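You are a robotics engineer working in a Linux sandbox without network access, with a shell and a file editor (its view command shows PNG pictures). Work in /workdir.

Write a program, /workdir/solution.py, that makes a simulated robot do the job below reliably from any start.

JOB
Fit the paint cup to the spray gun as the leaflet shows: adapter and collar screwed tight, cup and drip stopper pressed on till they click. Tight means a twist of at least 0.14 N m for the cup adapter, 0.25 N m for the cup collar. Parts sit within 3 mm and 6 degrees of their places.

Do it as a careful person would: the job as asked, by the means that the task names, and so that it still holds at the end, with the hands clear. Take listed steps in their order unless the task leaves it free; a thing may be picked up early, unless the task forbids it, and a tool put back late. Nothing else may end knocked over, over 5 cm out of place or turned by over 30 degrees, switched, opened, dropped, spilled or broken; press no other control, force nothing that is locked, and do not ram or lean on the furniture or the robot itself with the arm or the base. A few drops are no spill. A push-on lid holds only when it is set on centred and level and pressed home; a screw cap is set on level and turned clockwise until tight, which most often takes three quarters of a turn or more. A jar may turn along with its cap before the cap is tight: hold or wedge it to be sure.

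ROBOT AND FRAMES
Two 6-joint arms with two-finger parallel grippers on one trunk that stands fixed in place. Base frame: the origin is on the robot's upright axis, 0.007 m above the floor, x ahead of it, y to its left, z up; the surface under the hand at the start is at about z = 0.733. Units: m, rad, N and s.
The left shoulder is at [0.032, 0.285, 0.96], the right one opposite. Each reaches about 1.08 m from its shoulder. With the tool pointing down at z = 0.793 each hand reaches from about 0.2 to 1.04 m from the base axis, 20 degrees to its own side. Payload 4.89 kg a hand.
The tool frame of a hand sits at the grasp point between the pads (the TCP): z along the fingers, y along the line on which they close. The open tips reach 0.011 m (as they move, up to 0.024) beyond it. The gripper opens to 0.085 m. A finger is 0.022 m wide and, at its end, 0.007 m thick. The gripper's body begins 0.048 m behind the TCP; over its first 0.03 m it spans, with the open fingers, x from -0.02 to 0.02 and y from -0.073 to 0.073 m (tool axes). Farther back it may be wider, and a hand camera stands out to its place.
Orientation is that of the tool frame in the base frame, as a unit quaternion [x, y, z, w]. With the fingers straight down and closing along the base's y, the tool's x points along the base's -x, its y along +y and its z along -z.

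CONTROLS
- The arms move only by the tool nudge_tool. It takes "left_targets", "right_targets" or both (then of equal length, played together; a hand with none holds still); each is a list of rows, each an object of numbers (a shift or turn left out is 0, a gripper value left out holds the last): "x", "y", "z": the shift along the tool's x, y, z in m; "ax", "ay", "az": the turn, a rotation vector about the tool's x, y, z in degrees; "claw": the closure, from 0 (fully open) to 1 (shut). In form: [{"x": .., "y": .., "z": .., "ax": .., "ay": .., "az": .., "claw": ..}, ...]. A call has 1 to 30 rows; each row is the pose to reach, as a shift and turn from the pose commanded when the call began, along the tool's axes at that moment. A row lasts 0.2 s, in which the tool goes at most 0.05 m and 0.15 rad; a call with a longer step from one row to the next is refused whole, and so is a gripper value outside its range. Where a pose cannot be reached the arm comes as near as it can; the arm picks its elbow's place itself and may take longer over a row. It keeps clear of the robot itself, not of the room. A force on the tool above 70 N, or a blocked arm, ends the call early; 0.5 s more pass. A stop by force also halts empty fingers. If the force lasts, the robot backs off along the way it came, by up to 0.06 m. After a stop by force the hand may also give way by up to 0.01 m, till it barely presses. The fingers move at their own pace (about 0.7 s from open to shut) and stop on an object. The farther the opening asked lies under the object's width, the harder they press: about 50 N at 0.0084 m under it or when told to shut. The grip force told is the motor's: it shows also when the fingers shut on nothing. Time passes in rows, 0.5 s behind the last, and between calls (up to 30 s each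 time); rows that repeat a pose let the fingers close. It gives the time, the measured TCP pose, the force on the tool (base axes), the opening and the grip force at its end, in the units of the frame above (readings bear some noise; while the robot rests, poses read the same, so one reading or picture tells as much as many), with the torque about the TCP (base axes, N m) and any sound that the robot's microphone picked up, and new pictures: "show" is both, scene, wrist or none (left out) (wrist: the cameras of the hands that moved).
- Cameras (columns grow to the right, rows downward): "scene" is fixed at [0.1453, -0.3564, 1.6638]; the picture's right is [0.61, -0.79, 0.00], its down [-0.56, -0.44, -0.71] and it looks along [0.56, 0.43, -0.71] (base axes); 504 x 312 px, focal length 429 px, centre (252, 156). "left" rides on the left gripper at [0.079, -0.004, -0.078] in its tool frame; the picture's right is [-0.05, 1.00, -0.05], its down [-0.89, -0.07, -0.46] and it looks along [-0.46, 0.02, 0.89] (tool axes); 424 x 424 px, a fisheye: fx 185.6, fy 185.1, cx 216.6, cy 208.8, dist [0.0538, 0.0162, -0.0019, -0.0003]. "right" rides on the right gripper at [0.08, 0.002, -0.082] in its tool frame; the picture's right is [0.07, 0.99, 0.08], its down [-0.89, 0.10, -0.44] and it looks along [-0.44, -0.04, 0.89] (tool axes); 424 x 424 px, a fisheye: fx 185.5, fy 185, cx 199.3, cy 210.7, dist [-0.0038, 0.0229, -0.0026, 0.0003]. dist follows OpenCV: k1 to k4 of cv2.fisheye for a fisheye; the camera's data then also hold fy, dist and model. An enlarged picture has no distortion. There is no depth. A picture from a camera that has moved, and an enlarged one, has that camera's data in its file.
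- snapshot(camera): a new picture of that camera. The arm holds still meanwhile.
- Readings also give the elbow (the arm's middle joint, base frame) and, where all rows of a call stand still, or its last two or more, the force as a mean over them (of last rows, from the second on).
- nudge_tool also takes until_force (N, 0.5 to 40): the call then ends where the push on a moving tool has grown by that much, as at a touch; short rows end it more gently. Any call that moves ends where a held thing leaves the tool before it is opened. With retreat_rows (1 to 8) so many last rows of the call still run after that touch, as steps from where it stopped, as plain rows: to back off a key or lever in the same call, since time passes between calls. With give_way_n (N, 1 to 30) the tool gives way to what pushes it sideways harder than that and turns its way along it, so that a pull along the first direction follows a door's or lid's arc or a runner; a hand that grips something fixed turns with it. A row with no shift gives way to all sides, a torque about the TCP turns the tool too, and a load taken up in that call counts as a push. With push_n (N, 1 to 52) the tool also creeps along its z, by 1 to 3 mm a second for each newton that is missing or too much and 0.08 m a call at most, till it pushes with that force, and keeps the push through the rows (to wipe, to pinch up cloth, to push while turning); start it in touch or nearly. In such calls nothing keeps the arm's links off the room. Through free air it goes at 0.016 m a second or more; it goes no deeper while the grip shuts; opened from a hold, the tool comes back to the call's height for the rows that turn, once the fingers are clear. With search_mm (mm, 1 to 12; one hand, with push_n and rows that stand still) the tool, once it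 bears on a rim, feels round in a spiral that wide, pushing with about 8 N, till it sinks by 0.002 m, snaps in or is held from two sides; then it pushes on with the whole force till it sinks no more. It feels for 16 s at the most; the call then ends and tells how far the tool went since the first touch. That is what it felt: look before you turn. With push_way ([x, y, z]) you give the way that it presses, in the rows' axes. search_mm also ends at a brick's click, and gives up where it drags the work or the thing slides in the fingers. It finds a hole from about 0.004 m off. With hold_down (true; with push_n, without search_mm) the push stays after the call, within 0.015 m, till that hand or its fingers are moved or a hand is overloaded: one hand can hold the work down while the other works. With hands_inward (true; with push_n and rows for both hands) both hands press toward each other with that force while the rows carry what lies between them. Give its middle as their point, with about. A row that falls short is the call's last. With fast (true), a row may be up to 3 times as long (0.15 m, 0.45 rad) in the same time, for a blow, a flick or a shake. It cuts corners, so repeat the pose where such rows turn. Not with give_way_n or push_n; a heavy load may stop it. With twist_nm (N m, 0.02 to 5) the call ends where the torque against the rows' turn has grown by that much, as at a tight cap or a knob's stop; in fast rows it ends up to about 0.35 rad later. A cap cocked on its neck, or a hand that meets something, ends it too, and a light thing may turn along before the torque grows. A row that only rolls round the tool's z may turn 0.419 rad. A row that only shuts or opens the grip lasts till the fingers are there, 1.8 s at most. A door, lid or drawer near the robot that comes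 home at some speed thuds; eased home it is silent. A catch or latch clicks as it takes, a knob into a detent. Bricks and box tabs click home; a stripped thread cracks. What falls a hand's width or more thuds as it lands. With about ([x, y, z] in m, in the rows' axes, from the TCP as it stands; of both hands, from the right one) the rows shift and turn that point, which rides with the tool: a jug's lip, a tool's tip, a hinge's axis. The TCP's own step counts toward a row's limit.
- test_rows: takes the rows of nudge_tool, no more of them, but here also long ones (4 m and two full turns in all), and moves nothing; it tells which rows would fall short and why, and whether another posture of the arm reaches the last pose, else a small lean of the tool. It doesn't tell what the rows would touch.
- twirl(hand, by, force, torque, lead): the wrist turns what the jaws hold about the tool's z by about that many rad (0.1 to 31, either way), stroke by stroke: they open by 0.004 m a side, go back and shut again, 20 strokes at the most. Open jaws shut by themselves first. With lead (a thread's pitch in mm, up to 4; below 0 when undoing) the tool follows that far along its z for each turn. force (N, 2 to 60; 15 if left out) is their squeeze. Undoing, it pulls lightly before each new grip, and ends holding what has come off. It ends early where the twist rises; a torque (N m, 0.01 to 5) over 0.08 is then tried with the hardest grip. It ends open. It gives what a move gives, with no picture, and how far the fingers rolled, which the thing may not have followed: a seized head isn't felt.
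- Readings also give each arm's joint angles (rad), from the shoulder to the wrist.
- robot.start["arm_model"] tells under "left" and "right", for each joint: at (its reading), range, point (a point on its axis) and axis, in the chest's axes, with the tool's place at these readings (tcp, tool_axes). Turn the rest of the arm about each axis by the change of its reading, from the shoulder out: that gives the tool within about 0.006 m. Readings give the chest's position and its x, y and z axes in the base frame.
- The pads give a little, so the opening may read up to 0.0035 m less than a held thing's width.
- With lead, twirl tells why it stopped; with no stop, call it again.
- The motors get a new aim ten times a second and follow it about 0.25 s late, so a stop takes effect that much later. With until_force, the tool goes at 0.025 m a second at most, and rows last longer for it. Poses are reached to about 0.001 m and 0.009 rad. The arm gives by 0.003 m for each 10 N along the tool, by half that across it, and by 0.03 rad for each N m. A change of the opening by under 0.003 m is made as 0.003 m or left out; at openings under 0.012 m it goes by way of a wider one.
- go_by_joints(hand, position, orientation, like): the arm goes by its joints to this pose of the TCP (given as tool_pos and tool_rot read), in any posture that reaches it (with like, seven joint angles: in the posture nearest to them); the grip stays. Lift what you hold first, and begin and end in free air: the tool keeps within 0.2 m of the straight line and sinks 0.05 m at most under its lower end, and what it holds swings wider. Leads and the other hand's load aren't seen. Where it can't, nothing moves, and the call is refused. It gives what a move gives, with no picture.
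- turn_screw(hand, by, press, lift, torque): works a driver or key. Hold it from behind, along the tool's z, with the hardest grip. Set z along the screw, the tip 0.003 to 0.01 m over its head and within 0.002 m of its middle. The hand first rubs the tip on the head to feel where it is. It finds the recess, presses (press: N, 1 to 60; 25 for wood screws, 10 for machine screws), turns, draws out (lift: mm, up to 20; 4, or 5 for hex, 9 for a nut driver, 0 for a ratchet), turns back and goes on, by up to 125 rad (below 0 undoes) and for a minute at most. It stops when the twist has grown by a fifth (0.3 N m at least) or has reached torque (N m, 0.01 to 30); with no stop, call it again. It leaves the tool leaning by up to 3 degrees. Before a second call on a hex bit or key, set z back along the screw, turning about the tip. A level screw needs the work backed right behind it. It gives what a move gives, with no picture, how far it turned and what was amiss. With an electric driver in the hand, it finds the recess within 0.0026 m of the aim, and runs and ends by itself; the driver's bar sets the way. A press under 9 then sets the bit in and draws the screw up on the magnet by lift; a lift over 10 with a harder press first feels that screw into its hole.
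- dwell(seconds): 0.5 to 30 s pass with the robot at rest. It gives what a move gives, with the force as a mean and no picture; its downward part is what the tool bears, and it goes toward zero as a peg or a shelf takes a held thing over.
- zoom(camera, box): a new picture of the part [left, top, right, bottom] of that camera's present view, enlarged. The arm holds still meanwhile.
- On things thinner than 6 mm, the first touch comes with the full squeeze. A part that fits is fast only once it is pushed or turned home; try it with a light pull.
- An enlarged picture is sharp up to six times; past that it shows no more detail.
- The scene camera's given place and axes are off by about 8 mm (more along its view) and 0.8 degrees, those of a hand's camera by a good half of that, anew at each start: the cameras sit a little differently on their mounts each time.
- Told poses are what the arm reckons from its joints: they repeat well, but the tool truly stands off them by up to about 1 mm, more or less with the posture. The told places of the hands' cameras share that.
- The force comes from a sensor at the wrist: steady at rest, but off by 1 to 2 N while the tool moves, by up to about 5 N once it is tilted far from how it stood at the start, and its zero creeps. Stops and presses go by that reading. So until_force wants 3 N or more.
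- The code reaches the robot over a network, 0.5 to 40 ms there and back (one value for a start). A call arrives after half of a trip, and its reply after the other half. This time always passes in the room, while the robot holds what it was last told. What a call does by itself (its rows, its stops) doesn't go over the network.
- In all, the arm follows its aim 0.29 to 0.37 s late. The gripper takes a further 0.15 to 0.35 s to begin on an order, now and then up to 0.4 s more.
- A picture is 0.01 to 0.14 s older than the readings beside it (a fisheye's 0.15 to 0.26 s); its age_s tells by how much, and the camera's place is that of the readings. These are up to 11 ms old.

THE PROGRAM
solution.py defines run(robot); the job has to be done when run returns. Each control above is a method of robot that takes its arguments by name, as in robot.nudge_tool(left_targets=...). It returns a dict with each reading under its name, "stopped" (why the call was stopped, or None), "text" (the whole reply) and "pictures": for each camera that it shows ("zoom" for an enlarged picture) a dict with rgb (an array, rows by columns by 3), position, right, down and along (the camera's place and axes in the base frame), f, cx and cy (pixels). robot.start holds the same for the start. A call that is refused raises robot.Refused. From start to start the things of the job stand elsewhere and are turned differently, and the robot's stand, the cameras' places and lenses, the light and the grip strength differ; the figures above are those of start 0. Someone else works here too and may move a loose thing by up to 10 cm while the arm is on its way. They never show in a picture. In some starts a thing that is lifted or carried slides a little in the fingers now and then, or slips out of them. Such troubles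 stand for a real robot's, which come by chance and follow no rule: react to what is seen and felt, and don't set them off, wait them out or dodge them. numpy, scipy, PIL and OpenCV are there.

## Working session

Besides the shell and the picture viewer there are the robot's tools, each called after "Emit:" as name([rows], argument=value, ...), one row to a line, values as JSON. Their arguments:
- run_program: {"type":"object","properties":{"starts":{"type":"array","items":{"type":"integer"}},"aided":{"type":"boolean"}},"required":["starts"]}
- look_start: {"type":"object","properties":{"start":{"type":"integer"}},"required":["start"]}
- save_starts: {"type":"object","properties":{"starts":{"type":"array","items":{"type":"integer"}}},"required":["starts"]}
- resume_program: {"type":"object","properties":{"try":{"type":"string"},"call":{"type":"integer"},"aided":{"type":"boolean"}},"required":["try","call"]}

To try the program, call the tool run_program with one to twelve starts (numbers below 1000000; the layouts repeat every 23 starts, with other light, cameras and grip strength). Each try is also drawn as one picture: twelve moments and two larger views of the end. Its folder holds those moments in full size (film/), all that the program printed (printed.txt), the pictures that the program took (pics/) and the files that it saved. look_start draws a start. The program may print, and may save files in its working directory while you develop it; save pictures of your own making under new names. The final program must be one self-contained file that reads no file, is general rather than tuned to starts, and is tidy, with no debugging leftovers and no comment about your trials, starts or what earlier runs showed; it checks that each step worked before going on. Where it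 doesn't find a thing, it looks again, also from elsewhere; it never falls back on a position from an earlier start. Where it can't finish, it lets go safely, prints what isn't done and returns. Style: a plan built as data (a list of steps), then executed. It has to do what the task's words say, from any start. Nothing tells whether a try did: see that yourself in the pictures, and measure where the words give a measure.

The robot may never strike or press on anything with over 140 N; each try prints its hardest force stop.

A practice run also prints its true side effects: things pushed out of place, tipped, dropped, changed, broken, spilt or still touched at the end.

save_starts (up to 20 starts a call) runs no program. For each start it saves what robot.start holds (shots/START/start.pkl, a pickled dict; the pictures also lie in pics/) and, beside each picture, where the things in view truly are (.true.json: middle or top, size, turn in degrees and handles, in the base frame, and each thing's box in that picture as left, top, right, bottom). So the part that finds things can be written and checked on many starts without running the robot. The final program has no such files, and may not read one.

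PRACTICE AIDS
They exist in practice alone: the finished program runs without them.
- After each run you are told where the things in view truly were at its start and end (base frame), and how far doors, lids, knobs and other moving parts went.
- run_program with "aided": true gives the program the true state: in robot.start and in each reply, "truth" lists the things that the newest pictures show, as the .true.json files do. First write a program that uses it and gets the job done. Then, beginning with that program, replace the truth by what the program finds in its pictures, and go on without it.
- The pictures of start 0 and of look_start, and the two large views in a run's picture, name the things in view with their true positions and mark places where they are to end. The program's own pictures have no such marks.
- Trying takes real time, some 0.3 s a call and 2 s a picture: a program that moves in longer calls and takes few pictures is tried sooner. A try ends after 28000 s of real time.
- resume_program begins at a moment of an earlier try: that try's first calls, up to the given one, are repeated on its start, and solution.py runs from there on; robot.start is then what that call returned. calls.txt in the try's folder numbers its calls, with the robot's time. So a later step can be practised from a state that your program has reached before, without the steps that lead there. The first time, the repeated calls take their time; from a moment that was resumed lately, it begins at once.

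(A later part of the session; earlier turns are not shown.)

Emit:
run_program(starts=[0,1,2,3,4,5,8,10,12,14], aided=true)

```text
start 0: the program ran to its end; ended at 845 s after 438 calls; force stops 0; side effects: none; picture: runs/027_start0/film.png
truly, at the start (base frame, m): inlet strainer middle [0.605, 0.255, 0.748], turned -6.0 degrees; cup sieve middle [0.733, 0.122, 0.744], turned -141.0 degrees; cup lid middle [0.627, 0.064, 0.748], turned 128.0 degrees; cup adapter middle [0.804, -0.157, 0.746], turned 171.0 degrees; paint cup middle [0.719, -0.166, 0.757], turned -2.0 degrees; cup collar middle [0.88, -0.342, 0.745], turned -22.0 degrees; drip stopper middle [0.713, -0.038, 0.74], turned -125.0 degrees; cup holder middle [0.766, 0.301, 0.741], turned -49.0 degrees
truly, at the end (base frame, m): cup sieve middle [0.853, 0.037, 0.94], turned -141.0 degrees; cup lid middle [0.853, 0.037, 0.959], turned 113.0 degrees; cup adapter middle [0.853, 0.037, 0.865], turned -176.0 degrees; paint cup middle [0.853, 0.037, 0.905], turned 154.0 degrees; cup collar middle [0.853, 0.037, 0.944], turned -95.0 degrees; drip stopper middle [0.853, 0.037, 0.976], turned 164.0 degrees
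Done: the cup is fitted.

start 1: the program ran to its end; ended at 878 s after 472 calls; force stops 0; side effects: none; picture: runs/027_start1/film.png
truly, at the start (base frame, m): inlet strainer middle [0.973, -0.29, 0.759], turned -49.0 degrees; cup sieve middle [0.801, -0.394, 0.755], turned 116.0 degrees; cup lid middle [0.976, 0.078, 0.759], turned 65.0 degrees; cup adapter middle [0.664, -0.359, 0.757], turned 55.0 degrees; paint cup middle [0.884, -0.309, 0.768], turned 50.0 degrees; cup collar middle [0.599, -0.43, 0.756], turned -104.0 degrees; drip stopper middle [0.725, -0.182, 0.751], turned -61.0 degrees
truly, at the end (base frame, m): cup sieve middle [0.819, -0.233, 0.956], turned 159.0 degrees; cup lid middle [0.82, -0.233, 0.975], turned 32.0 degrees; cup adapter middle [0.82, -0.233, 0.879], turned -97.0 degrees; paint cup middle [0.82, -0.233, 0.92], turned 177.0 degrees; cup collar middle [0.82, -0.233, 0.96], turned 88.0 degrees; drip stopper middle [0.82, -0.233, 0.993], turned -151.0 degrees
Setback: the cup collar is no longer where it was
Done: the cup is fitted.

start 2: the program ran to its end; ended at 695 s after 414 calls; force stops 0; side effects: none; picture: runs/027_start2/film.png
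truly, at the start (base frame, m): cup sieve middle [0.691, 0.325, 0.743], turned -100.0 degrees; cup lid middle [0.715, 0.047, 0.746], turned -56.0 degrees; cup adapter middle [0.915, 0.261, 0.745], turned -22.0 degrees; paint cup middle [0.712, 0.159, 0.755], turned -178.0 degrees; cup collar middle [0.832, 0.062, 0.744], turned -64.0 degrees; drip stopper middle [0.757, -0.009, 0.739], turned -89.0 degrees
truly, at the end (base frame, m): cup sieve middle [0.903, 0.155, 0.936], turned -131.0 degrees; cup lid middle [0.903, 0.156, 0.956], turned -57.0 degrees; cup adapter middle [0.903, 0.156, 0.862], turned 104.0 degrees; paint cup middle [0.903, 0.156, 0.902], turned -134.0 degrees; cup collar middle [0.903, 0.156, 0.947], turned -64.0 degrees; drip stopper middle [0.757, -0.009, 0.739], turned -89.0 degrees
Setback: a pose is beyond the left arm's reach
Setback: a pose is beyond the left arm's reach
Setback: a pose is beyond the left arm's reach
Setback: a pose is beyond the left arm's reach
Setback: a pose is beyond the left arm's reach
Setback: a pose is beyond the left arm's reach
Setback: a pose is beyond the left arm's reach
Not done: screw the collar tight; set the drip stopper into the lid; press the drip stopper in till it clicks

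start 3: the program ran to its end; ended at 789 s after 451 calls; force stops 0; side effects: none; picture: runs/027_start3/film.png
truly, at the start (base frame, m): inlet strainer middle [0.76, -0.012, 0.746], turned -47.0 degrees; cup sieve middle [0.957, -0.081, 0.742], turned 45.0 degrees; cup lid middle [0.717, -0.337, 0.746], turned 28.0 degrees; cup adapter middle [0.982, 0.062, 0.744], turned -59.0 degrees; paint cup middle [0.685, -0.098, 0.755], turned -36.0 degrees; cup collar middle [0.888, -0.369, 0.743], turned 30.0 degrees; drip stopper middle [0.78, 0.047, 0.738], turned 93.0 degrees
truly, at the end (base frame, m): inlet strainer middle [0.868, -0.182, 0.867], turned 40.0 degrees; cup sieve middle [0.868, -0.183, 0.941], turned 29.0 degrees; cup lid middle [0.868, -0.183, 0.96], turned 26.0 degrees; cup adapter middle [0.869, -0.183, 0.865], turned 115.0 degrees; paint cup middle [0.869, -0.183, 0.905], turned 176.0 degrees; cup collar middle [0.869, -0.183, 0.945], turned -14.0 degrees; drip stopper middle [0.868, -0.183, 0.978], turned 138.0 degrees
Done: the cup is fitted.

start 4: the program ran to its end; ended at 903 s after 455 calls; force stops 0; side effects: none; picture: runs/027_start4/film.png
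truly, at the start (base frame, m): inlet strainer middle [0.889, -0.17, 0.747], turned -169.0 degrees; cup sieve middle [0.71, -0.4, 0.744], turned 136.0 degrees; cup lid middle [0.625, -0.271, 0.747], turned 44.0 degrees; cup adapter middle [0.738, -0.007, 0.746], turned -135.0 degrees; paint cup middle [0.927, -0.11, 0.756], turned 14.0 degrees; cup collar middle [0.682, -0.517, 0.745], turned 84.0 degrees; drip stopper middle [0.782, -0.405, 0.74], turned -81.0 degrees; cup holder middle [0.848, -0.033, 0.74], turned -122.0 degrees
truly, at the end (base frame, m): cup sieve middle [0.804, -0.243, 0.938], turned 135.0 degrees; cup lid middle [0.804, -0.244, 0.957], turned 69.0 degrees; cup adapter middle [0.804, -0.243, 0.863], turned 87.0 degrees; paint cup middle [0.804, -0.243, 0.903], turned -135.0 degrees; cup collar middle [0.804, -0.243, 0.943], turned 89.0 degrees; drip stopper middle [0.804, -0.243, 0.974], turned -134.0 degrees
Setback: the cup collar does not go into its seat
Done: the cup is fitted.

start 5: the program ran to its end; ended at 912 s after 476 calls; force stops 0; side effects: none; picture: runs/027_start5/film.png
truly, at the start (base frame, m): inlet strainer middle [0.728, 0.149, 0.763], turned -161.0 degrees; cup sieve middle [0.84, -0.264, 0.76], turned -161.0 degrees; cup lid middle [0.704, -0.395, 0.763], turned 19.0 degrees; cup adapter middle [0.931, 0.062, 0.761], turned 107.0 degrees; paint cup middle [0.768, 0.031, 0.772], turned 138.0 degrees; cup collar middle [0.669, -0.038, 0.76], turned 37.0 degrees
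truly, at the end (base frame, m): cup sieve middle [0.871, -0.11, 0.951], turned 138.0 degrees; cup lid middle [0.872, -0.11, 0.97], turned 48.0 degrees; cup adapter middle [0.871, -0.11, 0.877], turned -111.0 degrees; paint cup middle [0.871, -0.11, 0.917], turned 179.0 degrees; cup collar middle [0.871, -0.11, 0.956], turned 14.0 degrees; drip stopper middle [0.872, -0.11, 0.987], turned -165.0 degrees
Setback: the cup adapter is no longer where it was
Setback: a pose is beyond the right arm's reach
Setback: a pose is beyond the right arm's reach
Done: the cup is fitted.

start 8: the program ran to its end; ended at 1076 s after 609 calls; force stops 0; side effects: none; picture: runs/027_start8/film.png
truly, at the start (base frame, m): inlet strainer middle [0.784, 0.031, 0.754], turned -61.0 degrees; cup sieve middle [0.662, -0.071, 0.75], turned 87.0 degrees; cup lid middle [0.705, -0.201, 0.753], turned 53.0 degrees; cup adapter middle [0.936, -0.026, 0.752], turned 47.0 degrees; paint cup middle [0.769, 0.285, 0.763], turned -177.0 degrees; cup collar middle [0.963, -0.334, 0.751], turned 100.0 degrees; drip stopper middle [0.683, 0.123, 0.746], turned 87.0 degrees
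truly, at the end (base frame, m): inlet strainer middle [0.854, -0.09, 0.876], turned 14.0 degrees; cup sieve middle [0.854, -0.091, 0.951], turned 165.0 degrees; cup lid middle [0.854, -0.091, 0.971], turned 57.0 degrees; cup adapter middle [0.854, -0.09, 0.874], turned -180.0 degrees; paint cup middle [0.854, -0.09, 0.915], turned -92.0 degrees; cup collar middle [0.854, -0.09, 0.956], turned 126.0 degrees; drip stopper middle [0.854, -0.091, 0.989], turned 166.0 degrees
Setback: the left hand did not get there: stopped in row 6 (left hand): the held thing left the tool
Setback: the drip stopper did not click
Setback: the drip stopper did not click
Setback: the drip stopper did not click
Setback: the drip stopper did not click
Setback: the drip stopper did not click
Setback: the drip stopper did not click
Setback: the drip stopper did not click
Not done: press the drip stopper in till it clicks

start 10: the program ran to its end; ended at 1080 s after 567 calls; force stops 0; side effects: none; picture: runs/027_start10/film.png
truly, at the start (base frame, m): cup sieve middle [0.687, -0.456, 0.75], turned 47.0 degrees; cup lid middle [0.773, -0.351, 0.754], turned 7.0 degrees; cup adapter middle [0.967, -0.216, 0.752], turned 151.0 degrees; paint cup middle [0.817, -0.148, 0.764], turned -109.0 degrees; cup collar middle [0.79, -0.456, 0.751], turned 58.0 degrees; drip stopper middle [0.826, 0.0, 0.746], turned 3.0 degrees
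truly, at the end (base frame, m): cup sieve middle [0.687, -0.456, 0.75], turned 47.0 degrees; cup lid middle [0.773, -0.351, 0.754], turned 7.0 degrees; cup adapter middle [0.871, -0.183, 0.75], turned -157.0 degrees; paint cup middle [0.817, -0.148, 0.764], turned -109.0 degrees; cup collar middle [0.79, -0.456, 0.751], turned 58.0 degrees
Setback: the right hand did not get there: stopped in row 19 (right hand): the held thing left the tool
Setback: the right hand did not get there: stopped in row 5 (right hand): the held thing left the tool
Setback: the cup adapter is not to be found
Setback: the cup adapter is not to be found
Setback: the cup adapter is not to be found
Setback: the cup adapter is not to be found
Setback: the cup adapter is not to be found
Setback: the cup adapter is not to be found
Not done: set the adapter on the inlet; screw the adapter tight; set the cup on the adapter; press the cup on till it clicks; put the sieve into the cup; put the lid on; set the collar on the cup; screw the collar tight; set the drip stopper into the lid; press the drip stopper in till it clicks

start 12: the program ran to its end; ended at 229 s after 141 calls; force stops 0; side effects: none; picture: runs/027_start12/film.png
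truly, at the start (base frame, m): inlet strainer middle [0.93, 0.149, 0.757], turned -152.0 degrees; cup sieve middle [0.791, -0.181, 0.753], turned 61.0 degrees; cup lid middle [0.702, -0.102, 0.757], turned 24.0 degrees; cup adapter middle [0.805, -0.289, 0.755], turned -11.0 degrees; paint cup middle [0.742, 0.145, 0.767], turned -8.0 degrees; cup collar middle [0.692, -0.378, 0.754], turned 130.0 degrees; drip stopper middle [0.922, 0.26, 0.749], turned -98.0 degrees
truly, at the end (base frame, m): inlet strainer middle [0.88, -0.057, 0.884], turned 114.0 degrees; cup sieve middle [0.791, -0.181, 0.753], turned 61.0 degrees; cup lid middle [0.702, -0.102, 0.757], turned 24.0 degrees; cup adapter middle [0.88, -0.057, 0.885], turned 62.0 degrees; paint cup middle [0.742, 0.145, 0.767], turned -8.0 degrees; cup collar middle [0.692, -0.378, 0.754], turned 130.0 degrees; drip stopper middle [0.922, 0.26, 0.749], turned -98.0 degrees
Setback: there is no way to take the cup adapter
Setback: a pose is beyond the right arm's reach
Setback: a pose is beyond the right arm's reach
Setback: a pose is beyond the right arm's reach
Setback: a pose is beyond the right arm's reach
Setback: a pose is beyond the right arm's reach
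Setback: a pose is beyond the right arm's reach
Setback: a pose is beyond the right arm's reach
Not done: screw the adapter tight; set the cup on the adapter; press the cup on till it clicks; put the sieve into the cup; put the lid on; set the collar on the cup; screw the collar tight; set the drip stopper into the lid; press the drip stopper in till it clicks

start 14: the program ran to its end; ended at 1146 s after 603 calls; force stops 0; side effects: none; picture: runs/027_start14/film.png
truly, at the start (base frame, m): inlet strainer middle [0.721, 0.218, 0.763], turned -166.0 degrees; cup sieve middle [0.664, 0.147, 0.759], turned -179.0 degrees; cup lid middle [0.88, 0.105, 0.762], turned 14.0 degrees; cup adapter middle [0.71, 0.639, 0.761], turned 61.0 degrees; paint cup middle [0.607, 0.515, 0.772], turned -1.0 degrees; cup collar middle [0.657, 0.348, 0.76], turned 85.0 degrees; drip stopper middle [0.771, 0.59, 0.754], turned 150.0 degrees
truly, at the end (base frame, m): cup sieve middle [0.793, 0.297, 0.965], turned -157.0 degrees; cup lid middle [0.793, 0.297, 0.986], turned -50.0 degrees; cup adapter middle [0.794, 0.297, 0.886], turned 172.0 degrees; paint cup middle [0.794, 0.297, 0.928], turned -165.0 degrees; cup collar middle [0.657, 0.348, 0.76], turned 85.0 degrees; drip stopper middle [0.771, 0.59, 0.754], turned 150.0 degrees
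Setback: the left hand did not get there: stopped in row 6 (left hand): the held thing left the tool
Setback: the cup lid is not to be found
Setback: the cup lid is not to be found
Setback: the cup lid is not to be found
Setback: the cup lid is not to be found
Setback: the cup lid is not to be found
Setback: the cup lid is not to be found
Not done: put the lid on; set the collar on the cup; screw the collar tight; set the drip stopper into the lid; press the drip stopper in till it clicks
```

```bash
cd /workdir && grep -v "twist\|rival\|candidate\| pad\| cal \|  bear" runs/027_start10/log.txt | cut -c1-250 | head -50; echo; grep "rival\|candidate" runs/027_start10/log.txt | grep adapter | cut -c1-150 | head -30
```

```text
   0.0 c0 v-1 STEP find the gun and the parts
  66.8 c56 v35    gun 1.811 [ 0.8987 -0.3181  0.867 ] 76
  66.8 c56 v35 loose <strainer [ 870.4 -217.6  737.4] ax [0. 0. 1.] x1.079> <adapter [ 963.2 -214.3  737.4] ax [0. 0. 1.] x1.079> <cup [ 825.1 -106.3  763.7] ax [-0.174 -0.985  0.   ] x1.079> <sieve [ 686.3 -455.8  737.4] ax [0. 0. 1.] x1.079> <lid [
  81.2 c62 v38 inlet right <inlet [ 894.8 -313.1  867.2] ax [0. 0. 1.] x1.056> 0.6269 [-1.4766 -0.4038  1.5494]
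 106.9 c70 v41 inlet left <inlet [ 894.9 -311.9  867.8] ax [0. 0. 1.] x1.065> 0.5536 [-1.4166  0.8183  2.2374]
 106.9 c70 v41 size 1.091 bench 0.7374
 106.9 c70 v41 STEP put the strainer into the inlet
 123.5 c76 v43 located <strainer [ 869.6 -218.2  737.4] ax [0. 0. 1.] x1.090> 
 123.5 c76 v43 carry 0.5702 right pick (h 135 lean -15 roll 0) place (h 255 lean -15 roll 0) seat <strainer [ 9.5 -0.  40.3] ax [-0.259  0.    -0.966] x1.090>
 126.4 c78 v44   there 1 [-0.0632 -0.356   0.    ] 
 129.1 c80 v45   there 1 [ 0.1266 -0.3908  0.    ] 
 136.8 c83 v45   ! heard: thud
 136.8 c83 v45   ! stopped in row 19 (right hand): the held thing left the tool; the commanded pose is now the measured one
 136.8 c83 v45 PRINT Setback: the right hand did not get there: stopped in row 19 (right hand): the held thing left the tool
 136.8 c83 v45 STEP put the strainer into the inlet
 148.8 c86 v45     trimmed [-1.143  -0.5396 -1.7874] [-0.004  -0.0026  0.0007]
 173.1 c110 v61 loose <strainer [ 842.4 -273.5  743.3] ax [-0.174  0.985  0.   ] x1.091> <adapter [787.8 410.3 749.8] ax [-0.94   0.342  0.   ] x1.091> <cup [ 825.6 -106.1  764. ] ax [-0.174 -0.985  0.   ] x1.091> <sieve [ 686.2 -456.   737.4] ax [0.
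 188.4 c114 v63 located <strainer [ 840.1 -273.7  743.3] ax [-0.075  0.997  0.   ] x1.085> 
 188.4 c114 v63 carry 4.014 right pick (h 274 lean 15 roll -0) place (h 150 lean -75 roll -0) seat <strainer [25.1  0.  28.9] ax [-0.966 -0.    -0.259] x1.085>
 193.9 c116 v64   there 0.945 [0.0286 0.4252 0.    ] 
 196.8 c118 v65   there 0.9057 [0.3439 0.3342 0.    ] 
 207.0 c122 v66   load 1 [-0.2635 -0.091  -0.5868] 0.6684 0.9999 prior  seen 
 211.1 c124 v66   touch True [-0.3145 -0.1697  0.4075]
 211.1 c124 v66   at [-0.3145 -0.1697  0.4075] proud 0.4075
 215.4 c128 v67   seat 0.4808 [-0.0649 -0.1508 -0.8042] 0.1332 
 215.4 c128 v67 STEP set the adapter on the inlet
 224.9 c131 v67     trimmed [ 1.0987  1.3048 -0.1326] [-0.0021 -0.0014  0.0021]
 273.7 c157 v80 located <adapter [ 966.8 -216.6  737.4] ax [0. 0. 1.] x1.094> 
 273.7 c157 v80 carry 0.9582 right pick (h 300 lean 25 roll 0) place (h 90 lean 25 roll 0) seat <adapter [-9.8  0.  25.8] ax [ 0.423  0.    -0.906] x1.094>
 280.4 c159 v81   there 0.5636 [-0.3046  1.0161  0.    ] 
 283.3 c161 v82   there 0.5394 [-0.0565 -0.0883  0.    ] 
 288.1 c164 v82   ! stopped in row 5 (right hand): the held thing left the tool; the commanded pose is now the measured one
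 288.1 c164 v82 PRINT Setback: the right hand did not get there: stopped in row 5 (right hand): the held thing left the tool
 288.1 c164 v82 STEP set the adapter on the inlet
 352.4 c201 v102 loose <adapter [744.1 432.6 749.8] ax [0.766 0.643 0.   ] x1.091> <cup [ 824.2 -105.7  764. ] ax [-0.174 -0.985  0.   ] x1.091> <sieve [ 686.7 -455.6  737.4] ax [0. 0. 1.] x1.091> <lid [ 772.8 -350.3  737.4] ax [0. 0. 1.] x1.091> <co
 391.1 c215 v108 PRINT Setback: the cup adapter is not to be found
 391.1 c215 v108 STEP set the adapter on the inlet
 486.3 c272 v137 loose <adapter [779.  407.6 737.4] ax [0. 0. 1.] x1.091> <cup [ 824.4 -105.9  764. ] ax [-0.174 -0.985  0.   ] x1.091> <sieve [ 686.5 -456.1  737.4] ax [0. 0. 1.] x1.091> <lid [ 773.  -350.5  737.4] ax [0. 0. 1.] x1.091> <collar [ 78
 525.8 c284 v141     trimmed [1.2907 0.1003 0.2991] [ 0.0013 -0.0018 -0.0003]
 529.2 c287 v143 PRINT Setback: the cup adapter is not to be found
 529.2 c287 v143 STEP set the adapter on the inlet
 579.6 c310 v152     trimmed [-1.0648 -0.8131 -0.571 ] [-0.      0.0015  0.0029]
 629.5 c346 v172 loose <adapter [799.5 485.9 766.3] ax [ 0.  0. -1.] x1.091> <cup [ 824.6 -105.8  764. ] ax [-0.174 -0.985  0.   ] x1.091> <sieve [ 686.6 -455.9  737.4] ax [0. 0. 1.] x1.091> <lid [ 773.5 -350.5  737.4] ax [0. 0. 1.] x1.091> <collar [
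 662.7 c354 v174     trimmed [-0.925  -1.0479 -0.371 ] [-0.0019  0.0015  0.0006]
 670.3 c361 v178 PRINT Setback: the cup adapter is not to be found
 670.3 c361 v178 STEP set the adapter on the inlet
 721.3 c384 v187     trimmed [-1.225  -0.3479 -0.071 ] [ 0.0019  0.0039 -0.0008]
 764.4 c417 v207 loose <adapter [745.7 487.9 749.8] ax [0.94  0.342 0.   ] x1.091> <cup [ 824.3 -106.4  764. ] ax [-0.174 -0.985  0.   ] x1.091> <sieve [ 686.2 -455.8  737.4] ax [0. 0. 1.] x1.091> <lid [ 773.2 -350.6  737.4] ax [0. 0. 1.] x1.091> <co
 804.3 c431 v213 PRINT Setback: the cup adapter is not to be found
 804.3 c431 v213 STEP set the adapter on the inlet

  66.8 c56 v35    candidate 0.5575 <adapter [ 963.2 -214.3  737.4] ax [0. 0. 1.] x1.079>
  66.8 c56 v35    candidate 0.5344 <adapter [1106.7 -771.1  749.7] ax [ 0.766 -0.643  0.   ] x1.079>
  66.8 c56 v35    candidate 0.4406 <adapter [1084.  -748.   749.7] ax [-0.5    0.866  0.   ] x1.079>
  66.8 c56 v35    candidate 0.4367 <adapter [ 829.8 -116.4  766. ] ax [ 0.  0. -1.] x1.079>
  66.8 c56 v35    candidate 0.3672 <adapter [ 871.5 -255.4  737.4] ax [0. 0. 1.] x1.079>
  66.8 c56 v35    candidate 0.351 <adapter [1032.6  417.9  749.7] ax [-0.94   0.342  0.   ] x1.079>
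  66.8 c56 v35    candidate 0.3472 <adapter [ 820.9 -403.4  749.7] ax [ 0.94  -0.342  0.   ] x1.079>
  66.8 c56 v35    candidate 0.3469 <adapter [951.5 442.1 749.7] ax [-1.  0.  0.] x1.079>
  66.8 c56 v35    candidate 0.3322 <adapter [1077.8 -645.9  749.7] ax [0.5   0.866 0.   ] x1.079>
  66.8 c56 v35    candidate 0.3248 <adapter [1043.5 -553.1  749.7] ax [ 0.5   -0.866  0.   ] x1.079>
  66.8 c56 v35    candidate 0.3115 <adapter [967.1 436.3 749.7] ax [ 0.94  -0.342  0.   ] x1.079>
  66.8 c56 v35    candidate 0.3082 <adapter [ 785.8 -355.9  749.7] ax [-0.766 -0.643  0.   ] x1.079>
 173.1 c110 v61    candidate 0.6309 <adapter [787.8 410.3 749.8] ax [-0.94   0.342  0.   ] x1.091>
 173.1 c110 v61    candidate 0.6179 <adapter [755.1 473.1 749.8] ax [0.94  0.342 0.   ] x1.091>
 173.1 c110 v61    candidate 0.5675 <adapter [ 962.3 -214.4  737.4] ax [0. 0. 1.] x1.091>
 173.1 c110 v61    candidate 0.5005 <adapter [836.8 466.7 749.8] ax [-0.94   0.342  0.   ] x1.091>
 173.1 c110 v61    candidate 0.4956 <adapter [1106.6 -776.8  749.8] ax [ 0.766 -0.643  0.   ] x1.091>
 173.1 c110 v61    candidate 0.442 <adapter [899.7 455.4 749.8] ax [-1.  0.  0.] x1.091>
 173.1 c110 v61    candidate 0.4239 <adapter [1099.7 -764.3  749.8] ax [-0.766  0.643  0.   ] x1.091>
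 173.1 c110 v61    candidate 0.3846 <adapter [1035.   414.2  737.4] ax [0. 0. 1.] x1.091>
 173.1 c110 v61    candidate 0.365 <adapter [1067.2 -725.4  749.8] ax [-0.766  0.643  0.   ] x1.091>
 173.1 c110 v61    candidate 0.3491 <adapter [929.4 446.1 749.8] ax [-1.  0.  0.] x1.091>
 173.1 c110 v61    candidate 0.349 <adapter [1047.3 -571.   749.8] ax [-0.174  0.985  0.   ] x1.091>
 173.1 c110 v61    candidate 0.338 <adapter [ 874.4 -249.2  749.8] ax [-0.5   -0.866  0.   ] x1.091>
 173.1 c110 v61    candidate 0.3265 <adapter [1073.2 -643.8  749.8] ax [0.766 0.643 0.   ] x1.091>
 173.1 c110 v61    candidate 0.3228 <adapter [943.6 434.3 749.8] ax [1. 0. 0.] x1.091>
 173.1 c110 v61    candidate 0.3228 <adapter [1112.3 -912.6  749.8] ax [ 0.766 -0.643  0.   ] x1.091>
 173.1 c110 v61    candidate 0.3224 <adapter [ 832.4 -117.   766.3] ax [ 0.  0. -1.] x1.091>
 173.1 c110 v61    candidate 0.3216 <adapter [ 766.2 -442.9  749.8] ax [0.766 0.643 0.   ] x1.091>
 173.1 c110 v61    candidate 0.3086 <adapter [990.4 422.6 749.8] ax [1. 0. 0.] x1.091>
```

```bash
cd /workdir && grep -A45 "STEP set the drip" runs/027_start8/log.txt | grep -v "twist\|rival\|candidate\| pad\| cal " | cut -c1-230 | head -50; echo ----; grep -A22 "STEP put the lid" runs/027_start14/log.txt | grep -v "twist\|rival\|candidate\| pad\| cal " | cut -c1-230 | head -14
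```

```text
 853.6 c477 v104 STEP set the drip stopper into the lid
 860.4 c479 v104     trimmed [ 1.7 -1.5 -1.2] [ 0.004 -0.002 -0.   ]
 868.2 c484 v106 located <stopper [682.7 133.6 745.9] ax [-0.046 -0.999  0.   ] x1.028> (true [ 0.8 -0.9  0.1] tilt 90/90)
 868.2 c484 v106 carry 0.9413 left pick (h 87 lean 0 roll -0) place (h 165 lean -90 roll 0) seat <stopper [18.   0.  18.2] ax [-1.  0. -0.] x1.028>
 871.0 c486 v107   there 0.9787 [0.4662 0.0242 0.    ] (true [ 0.3 -1.   0.1] tilt 90/90)
 873.7 c488 v108   there 0.8556 [-0.0992 -0.1956  0.    ] (true [ 0.4 -0.7  0.1] tilt 90/90)
 883.7 c492 v108     trimmed [-0.9794  0.7883  0.7701] [ 0.002 -0.    -0.   ]
 883.7 c493 v109   load 0.8627 [ 0.0488 -0.0323  0.2918] 0.0009731 0.9921 prior (true [ 0.3 -1.2  1.1] tilt 0/0) seen (true [ 0.3 -1.1  0.9] tilt 0/0)
 887.6 c495 v109   touch True [-0.758  -0.3891  3.3534]
 887.6 c495 v109   at [-0.758  -0.3891  3.3534] proud 3.353
 905.1 c496 v109   ! the left tool went since the first touch: [-0.0009, 0.0, -0.0009]
 905.1 c496 v109   at [-0.8665 -0.2647 -0.9586] proud -0.9586
 906.1 c497 v109   ! heard: snap
 911.2 c500 v109     trimmed [-2.4  1.7 -9.2] [-0.032  -0.027   0.0013]
 911.2 c501 v110   seat 0.3053 [-0.0961 -0.5624 -1.3225] 0.4487 (true [-0.5 -1.7 -0.2] tilt 0/0)
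 911.2 c501 v110 STEP press the drip stopper in till it clicks
 911.2 c501 v110 press 0.3474 left (h 165 lean -80 roll 0)
 915.7 c503 v110   touch [-0.2099  0.2362  1.2778]
 916.7 c504 v110     bear [-0.02 -1.31  6.76] -0.2 [ 0.4619  0.2623 -2.8   ]
 918.4 c505 v110     bear [ 0.68 -0.41 11.16] -0.8 [ 0.7589  0.4658 -5.2   ]
 919.4 c506 v110     bear [-0.62 -1.01 14.86] -0.9 [ 0.5609  0.3043 -8.1   ]
 920.5 c507 v110     bear [-0.52 -0.21 19.66] -1.2 [  0.5679   0.3528 -10.8   ]
 921.5 c508 v110     bear [-0.32 -0.11 24.26] -1.3 [  0.8899   0.3213 -13.7   ]
 922.5 c509 v110     bear [ 0.48 -0.41 28.26] -1.5 [  1.1419   0.3048 -16.5   ]
 923.5 c510 v110     bear [ 1.08 -2.21 33.36] -1.7 [  1.3139  -0.1567 -19.3   ]
 924.6 c511 v110     bear [-0.32 -0.31 37.56] -2.1 [  1.7759  -0.1882 -21.9   ]
 925.6 c512 v110     bear [ 0.38 -0.01 42.76] -2.3 [  1.8279  -0.2347 -24.7   ]
 926.6 c513 v110     bear [ 1.08 -0.21 48.46] -2.5 [  2.0849  -0.2362 -27.5   ]
 927.7 c514 v110     bear [ 1.58 -0.41 50.46] -2.6 [  2.3469  -0.3677 -28.993 ]
 928.7 c515 v110     bear [ 0.08  0.39 52.16] -2.6 [  2.1839  -0.2292 -29.686 ]
 930.8 c516 v110   ! stopped in row 9 (left hand): the held thing left the tool; the commanded pose is now the measured one
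 933.6 c517 v110 PRINT Setback: the drip stopper did not click
 933.6 c517 v110 STEP press the drip stopper in till it clicks
 933.6 c517 v110 press 0.6764 left (h 120 lean -80 roll -0)
 939.5 c519 v110   touch [-0.8138 -0.1921  1.1778]
 940.5 c520 v110     bear [-0.44  0.31  5.86] -0.1 [ 0.6978  0.4786 -2.9   ]
 942.1 c521 v110     bear [-0.44 -1.29 11.16] -0.5 [ 0.7318  0.0251 -5.5   ]
 943.2 c522 v110     bear [-0.34 -0.29 15.76] -0.7 [ 0.6658  0.0316 -8.3   ]
 944.2 c523 v110     bear [ 0.26 -0.29 20.66] -1 [  1.0148  -0.2119 -11.    ]
 945.2 c524 v110     bear [ 0.66 -0.29 26.46] -1.1 [  1.6538  -0.0554 -13.9   ]
 946.3 c525 v110     bear [ 0.36 -0.19 31.96] -1.3 [  1.6528  -0.1989 -16.7   ]
----
 434.6 c244 v67 STEP put the lid on
 442.1 c249 v69 located <lid [880.6 105.1 746.4] ax [0. 0. 1.] x1.068> (true [-0.6 -0.1 -0.2] tilt 0/0)
 442.1 c249 v69 carry 1.364 left pick (h 255 lean -15 roll 0) place (h 180 lean -15 roll 0) seat <lid [10.5 -0.  34.5] ax [-0.259  0.    -0.966] x1.068>
 448.9 c251 v70   there 0.9683 [0.1298 0.9897 0.    ] (true [-0.7 -1.1 -0.2] tilt 0/0)
 451.8 c253 v71   there 0.9095 [0.1076 0.593  0.    ] (true [-0.8 -1.7 -0.3] tilt 0/0)
 460.1 c257 v72   load 0.2024 [-0.0116 -0.0316  0.0395] 0.01708 1.003 prior (true [-1.  -1.  -6.6] tilt 0/0) seen (true [-1.  -1.  -6.7] tilt 0/0)
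 462.8 c259 v72   ! stopped in row 6 (left hand): the held thing left the tool; the commanded pose is now the measured one
 462.8 c259 v72 PRINT Setback: the left hand did not get there: stopped in row 6 (left hand): the held thing left the tool
 466.1 c261 v72 STEP put the lid on
 511.9 c286 v84     trimmed [ 1.4992 -1.0419 -0.3818] [ 0.0001 -0.0014  0.0014]
--
 554.0 c311 v98 STEP put the lid on
--
 669.9 c369 v127 STEP put the lid on
```

```bash
cd /workdir && F='twist\|candidate\| pad\| cal \|  bear'; grep -A40 "STEP set the adapter" runs/027_start12/log.txt | grep -v "$F" | cut -c1-200 | head -40; echo; grep -h "screwing" runs/027_start2/log.txt runs/027_start5/log.txt | cut -c1-150; sed -n '495,498p' runs/027_start8/calls.txt | cut -c1-700
```

```text
 131.4 c90 v47 STEP set the adapter on the inlet
 141.0 c95 v49    rival 0.2887 0.1461 <adapter [675.7 666.9 753.3] ax [-0.422 -0.907  0.   ] x1.060>
 141.0 c95 v49    rival 0.17 0.09148 <adapter [655.9 661.4 753.3] ax [ 0.959 -0.285  0.   ] x1.063>
 141.0 c95 v49    rival 0.2796 0.146 <adapter [663.9 643.8 753.3] ax [0.468 0.883 0.   ] x1.062>
 141.0 c95 v49    rival 0.1001 0.07353 <adapter [681.7 648.5 753.3] ax [-0.924  0.384  0.   ] x1.063>
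 141.0 c95 v49    rival 0.2745 0.1157 <adapter [672.2 656.3 741.2] ax [0. 0. 1.] x1.063>
 141.0 c95 v49    rival 0.1916 0.1061 <adapter [671.5 653.6 769.3] ax [ 0. -0. -1.] x1.064>
 149.8 c101 v52    rival 0.1503 0.1034 <adapter [658.8 660.5 769.3] ax [ 0. -0. -1.] x1.063>
 149.8 c101 v52    rival 0.09438 0.03235 <adapter [683.7 636.1 753.3] ax [0.925 0.38  0.   ] x1.063>
 149.8 c101 v52    rival 0.1155 0.06333 <adapter [702.1 625.9 753.3] ax [-0.266  0.964  0.   ] x1.063>
 149.8 c101 v52    rival 0.08812 0.03279 <adapter [712.3 643.6 753.3] ax [-0.975 -0.222  0.   ] x1.063>
 149.8 c101 v52    rival 0.1479 0.08219 <adapter [693.7 651.6 753.3] ax [ 0.392 -0.92   0.   ] x1.063>
 149.8 c101 v52    rival 0.1245 0.0226 <adapter [696.2 638.3 741.2] ax [0. 0. 1.] x1.062>
 156.7 c105 v54    rival 0.2711 0.2211 <adapter [692.6 666.1 741.2] ax [0. 0. 1.] x1.063>
 156.7 c105 v54    rival 0.5604 0.5604 <adapter [677.5 672.  753.3] ax [ 0.974 -0.226  0.   ] x1.063>
 156.7 c105 v54    rival 0.197 0.197 <adapter [689.8 653.1 753.3] ax [0.214 0.977 0.   ] x1.063>
 156.7 c105 v54    rival 0.4685 0.4685 <adapter [705.4 667.7 753.3] ax [-0.974  0.227  0.   ] x1.063>
 156.7 c105 v54    rival 0.1184 0.1184 <adapter [692.8 680.7 753.3] ax [ 0.018 -1.     0.   ] x1.063>
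 156.7 c105 v54    rival 0.2095 0.2095 <adapter [692.1 664.  769.3] ax [ 0.  0. -1.] x1.063>
 156.7 c105 v54 located <adapter [677.5 672.  753.3] ax [ 0.974 -0.226  0.   ] x1.063> (true [ 113.8 -957.8    1.7] tilt 0/90)
 156.7 c105 v54 PRINT Setback: there is no way to take the cup adapter
 156.7 c105 v54 STEP set the adapter on the inlet
 164.0 c109 v56    rival 0.2449 0.1312 <adapter [670.9 668.5 753.3] ax [-0.441 -0.898  0.   ] x1.062>
 164.0 c109 v56    rival 0.316 0.2527 <adapter [650.  664.  753.3] ax [ 0.956 -0.294  0.   ] x1.063>
 164.0 c109 v56    rival 0.2206 0.1161 <adapter [657.4 645.4 753.3] ax [0.426 0.905 0.   ] x1.063>
 164.0 c109 v56    rival 0.2811 0.2228 <adapter [674.3 651.7 753.3] ax [-0.857  0.516  0.   ] x1.062>
 164.0 c109 v56    rival 0.1816 0.1279 <adapter [664.5 658.8 769.3] ax [ 0. -0. -1.] x1.063>
 164.0 c109 v56    rival 0.2507 0.124 <adapter [664.2 658.4 741.2] ax [0. 0. 1.] x1.063>
 172.9 c115 v59    rival 0.2405 0.1905 <adapter [693.9 671.1 741.2] ax [0. 0. 1.] x1.063>
 172.9 c115 v59    rival 0.5 0.5 <adapter [678.2 674.7 753.3] ax [ 0.975 -0.223  0.   ] x1.063>
 172.9 c115 v59    rival 0.1552 0.1552 <adapter [692.  658.  753.3] ax [0.154 0.988 0.   ] x1.063>
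 172.9 c115 v59    rival 0.1111 0.1111 <adapter [706.3 672.8 753.3] ax [-0.992  0.128  0.   ] x1.063>
 172.9 c115 v59    rival 0.2329 0.2329 <adapter [696.4 686.3 753.3] ax [-0.144 -0.99   0.   ] x1.063>
 172.9 c115 v59    rival 0.234 0.234 <adapter [693.5 669.4 769.3] ax [ 0.  0. -1.] x1.063>
 179.9 c119 v61    rival 0.2007 0.1198 <adapter [655.2 661.1 769.3] ax [ 0. -0. -1.] x1.062>
 179.9 c119 v61    rival 0.156 0.09749 <adapter [663.8 672.9 753.3] ax [-0.508 -0.861  0.   ] x1.063>
 179.9 c119 v61    rival 0.1729 0.1491 <adapter [642.5 668.5 753.3] ax [ 0.906 -0.423  0.   ] x1.062>
 179.9 c119 v61    rival 0.2005 0.1343 <adapter [646.9 650.1 753.3] ax [0.601 0.8   0.   ] x1.065>
 179.9 c119 v61    rival 0.2082 0.1657 <adapter [667.6 656.8 753.3] ax [-0.926  0.377  0.   ] x1.063>
 179.9 c119 v61    rival 0.2052 0.1038 <adapter [655.8 661.9 741.2] ax [0. 0. 1.] x1.062>

 174.5 c109 v53 screwing 2.887 left (h 330 lean 0 roll 0) 15 False
 596.9 c371 v84 screwing 1.977 left (h 258 lean 0 roll 0) 30 (h 244 lean -85 roll 0)
 623.6 c380 v84 screwing 2.23 left (h 252 lean -25 roll 0) 30 (h 244 lean -85 roll 0)
 634.7 c386 v84 screwing 2.01 left (h 258 lean 0 roll 0) 30 (h 244 lean -85 roll 0)
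 644.8 c391 v84 screwing 2.237 left (h 312 lean 0 roll 0) 23 (h 244 lean -69 roll 0)
 655.0 c396 v84 screwing 2.488 left (h 324 lean 0 roll 0) 23 (h 259 lean -69 roll 0)
 665.1 c401 v84 screwing 2.391 left (h 294 lean 0 roll 0) 23 (h 229 lean -69 roll 0)
 676.4 c407 v84 screwing 2.282 left (h 252 lean -25 roll 0) 30 (h 244 lean -85 roll 0)
 248.2 c133 v59 screwing 2.815 right (h 312 lean -15 roll 0) 16 False
 257.2 c136 v59 screwing 2.991 right (h 312 lean -15 roll 0) 16 False
 257.2 c136 v59 screwing 3.352 right (h 312 lean 0 roll 0) 15 False
 701.2 c386 v90 screwing 1.891 right (h 282 lean 0 roll 0) 30 (h 132 lean -85 roll 0)
495 887.6 s nudge_tool
496 905.1 s nudge_tool
497 906.1 s nudge_tool
498 908.4 s nudge_tool
```

```bash
cd /workdir && for s in 0 1 2 3 4 5 8 10 12 14; do echo "== $s"; awk '/STEP/{$1=$2=$3=$4="";st=$0; if(line)print line; line=""} / at \[/{if(!line)line=st": "; line=line" "$NF} /went since/{line=line" S("$1")"} /heard/{line=line" ["$NF"]"} / load /{line=(line?line:st":")" L"$5} END{print line}' runs/027_start$s/log.txt | grep -v '^ \[' | sed 's/^ *//; s/\(set\|put\) the //; s/ \(into\|on\) the [a-z]*//' | tr '\n' ';' | sed 's/\([0-9]\.[0-9][0-9]\)[0-9]*/\1/g'; echo; done
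```

```text
== 0
strainer: L1 0.13;adapter: L0.74 11.91 S(172.3) 0.20;cup: L0.37 8.77 S(441.9) 1.10;sieve: L0.86 0.89;lid on: L0.91 0.82;collar: L0.75 0.42;drip stopper: L0.96 1.66 S(820.0) 1.32;
== 1
strainer: L1 1.98 S(150.1) -0.21;adapter: L0.84 0.05;cup: L0.51 8.55 S(463.6) 1.07;sieve: L0.79 -0.29;lid on: L0.68 5.20 S(559.4) -2.05;collar: L0.77 13.34 S(652.9) -1.46;drip stopper: L0.84 0.23;
== 2
strainer: L1 2.92 S(136.4) -0.28;adapter: L0.71 5.39 S(170.2) -1.21;cup: L0.51 1.11;sieve: L0.88 -0.07;lid on: L0.86 -0.17;collar: L0.98 L0.63 4.68 S(592.6) 0.74;;
== 3
strainer: L0.88 -0.15;adapter: L0.68 11.42 S(180.7) -0.75;cup: L0.43 0.79;sieve: L0.81 -0.04;lid on: L0.81 0.34;collar: L0.72 13.89 S(573.7) 0.28;drip stopper: L0.96 -0.35;
== 4
strainer: L0.76 0.19;adapter: L0.76 -2.06;cup: L0.85 -2.47;sieve: L0.75 -1.33;lid on: L0.92 -0.98;collar: L0.97 L0.55 24.07 S(538.5) 14.89 S(555.3) 15.14 S(572.1) 15.08 S(588.9) 15.23 L0.37 15.05 S(611.9) 15.03 S(628.7) 15.52 S(634.5) 15.29 S(651.7) 15.61 L0.63;collar: L0.68 13.64 S(726.3) -0.97;drip stopper: L0.85 [snap] -1.84;;
== 5
strainer: L0.60 7.72 S(148.2) -0.76;adapter: L0.61 -0.76;cup: L0.53 0.91;sieve: L0.88 -0.89;lid on: L0.65 -0.94;collar: L0.97 L0.7 15.45 S(696.6) 1.16;drip stopper: L0.88 -0.10;
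== 8
strainer: L1 -0.18;adapter: L0.57 1.51 S(178.9) 1.26;cup: L0.54 8.00 S(552.7) 0.11;sieve: L0.80 -0.33;lid on: L0.75 0.13;collar: L0.75 12.69 S(690.3) -1.09;drip stopper: L0.86 3.35 S(905.1) -0.95 [snap];;
== 10
strainer: L1 0.40;;
== 12
strainer: L1 -0.06;adapter: L0.85 12.29 S(216.8) -1.40;;
== 14
strainer: L0.91 9.32 S(139.6) -1.98;adapter: L0.82 11.4 S(173.1) -1.60;cup: L0.50 0.53;sieve: L0.65 2.36 S(430.2) -1.83;lid on: L0.20;;
```

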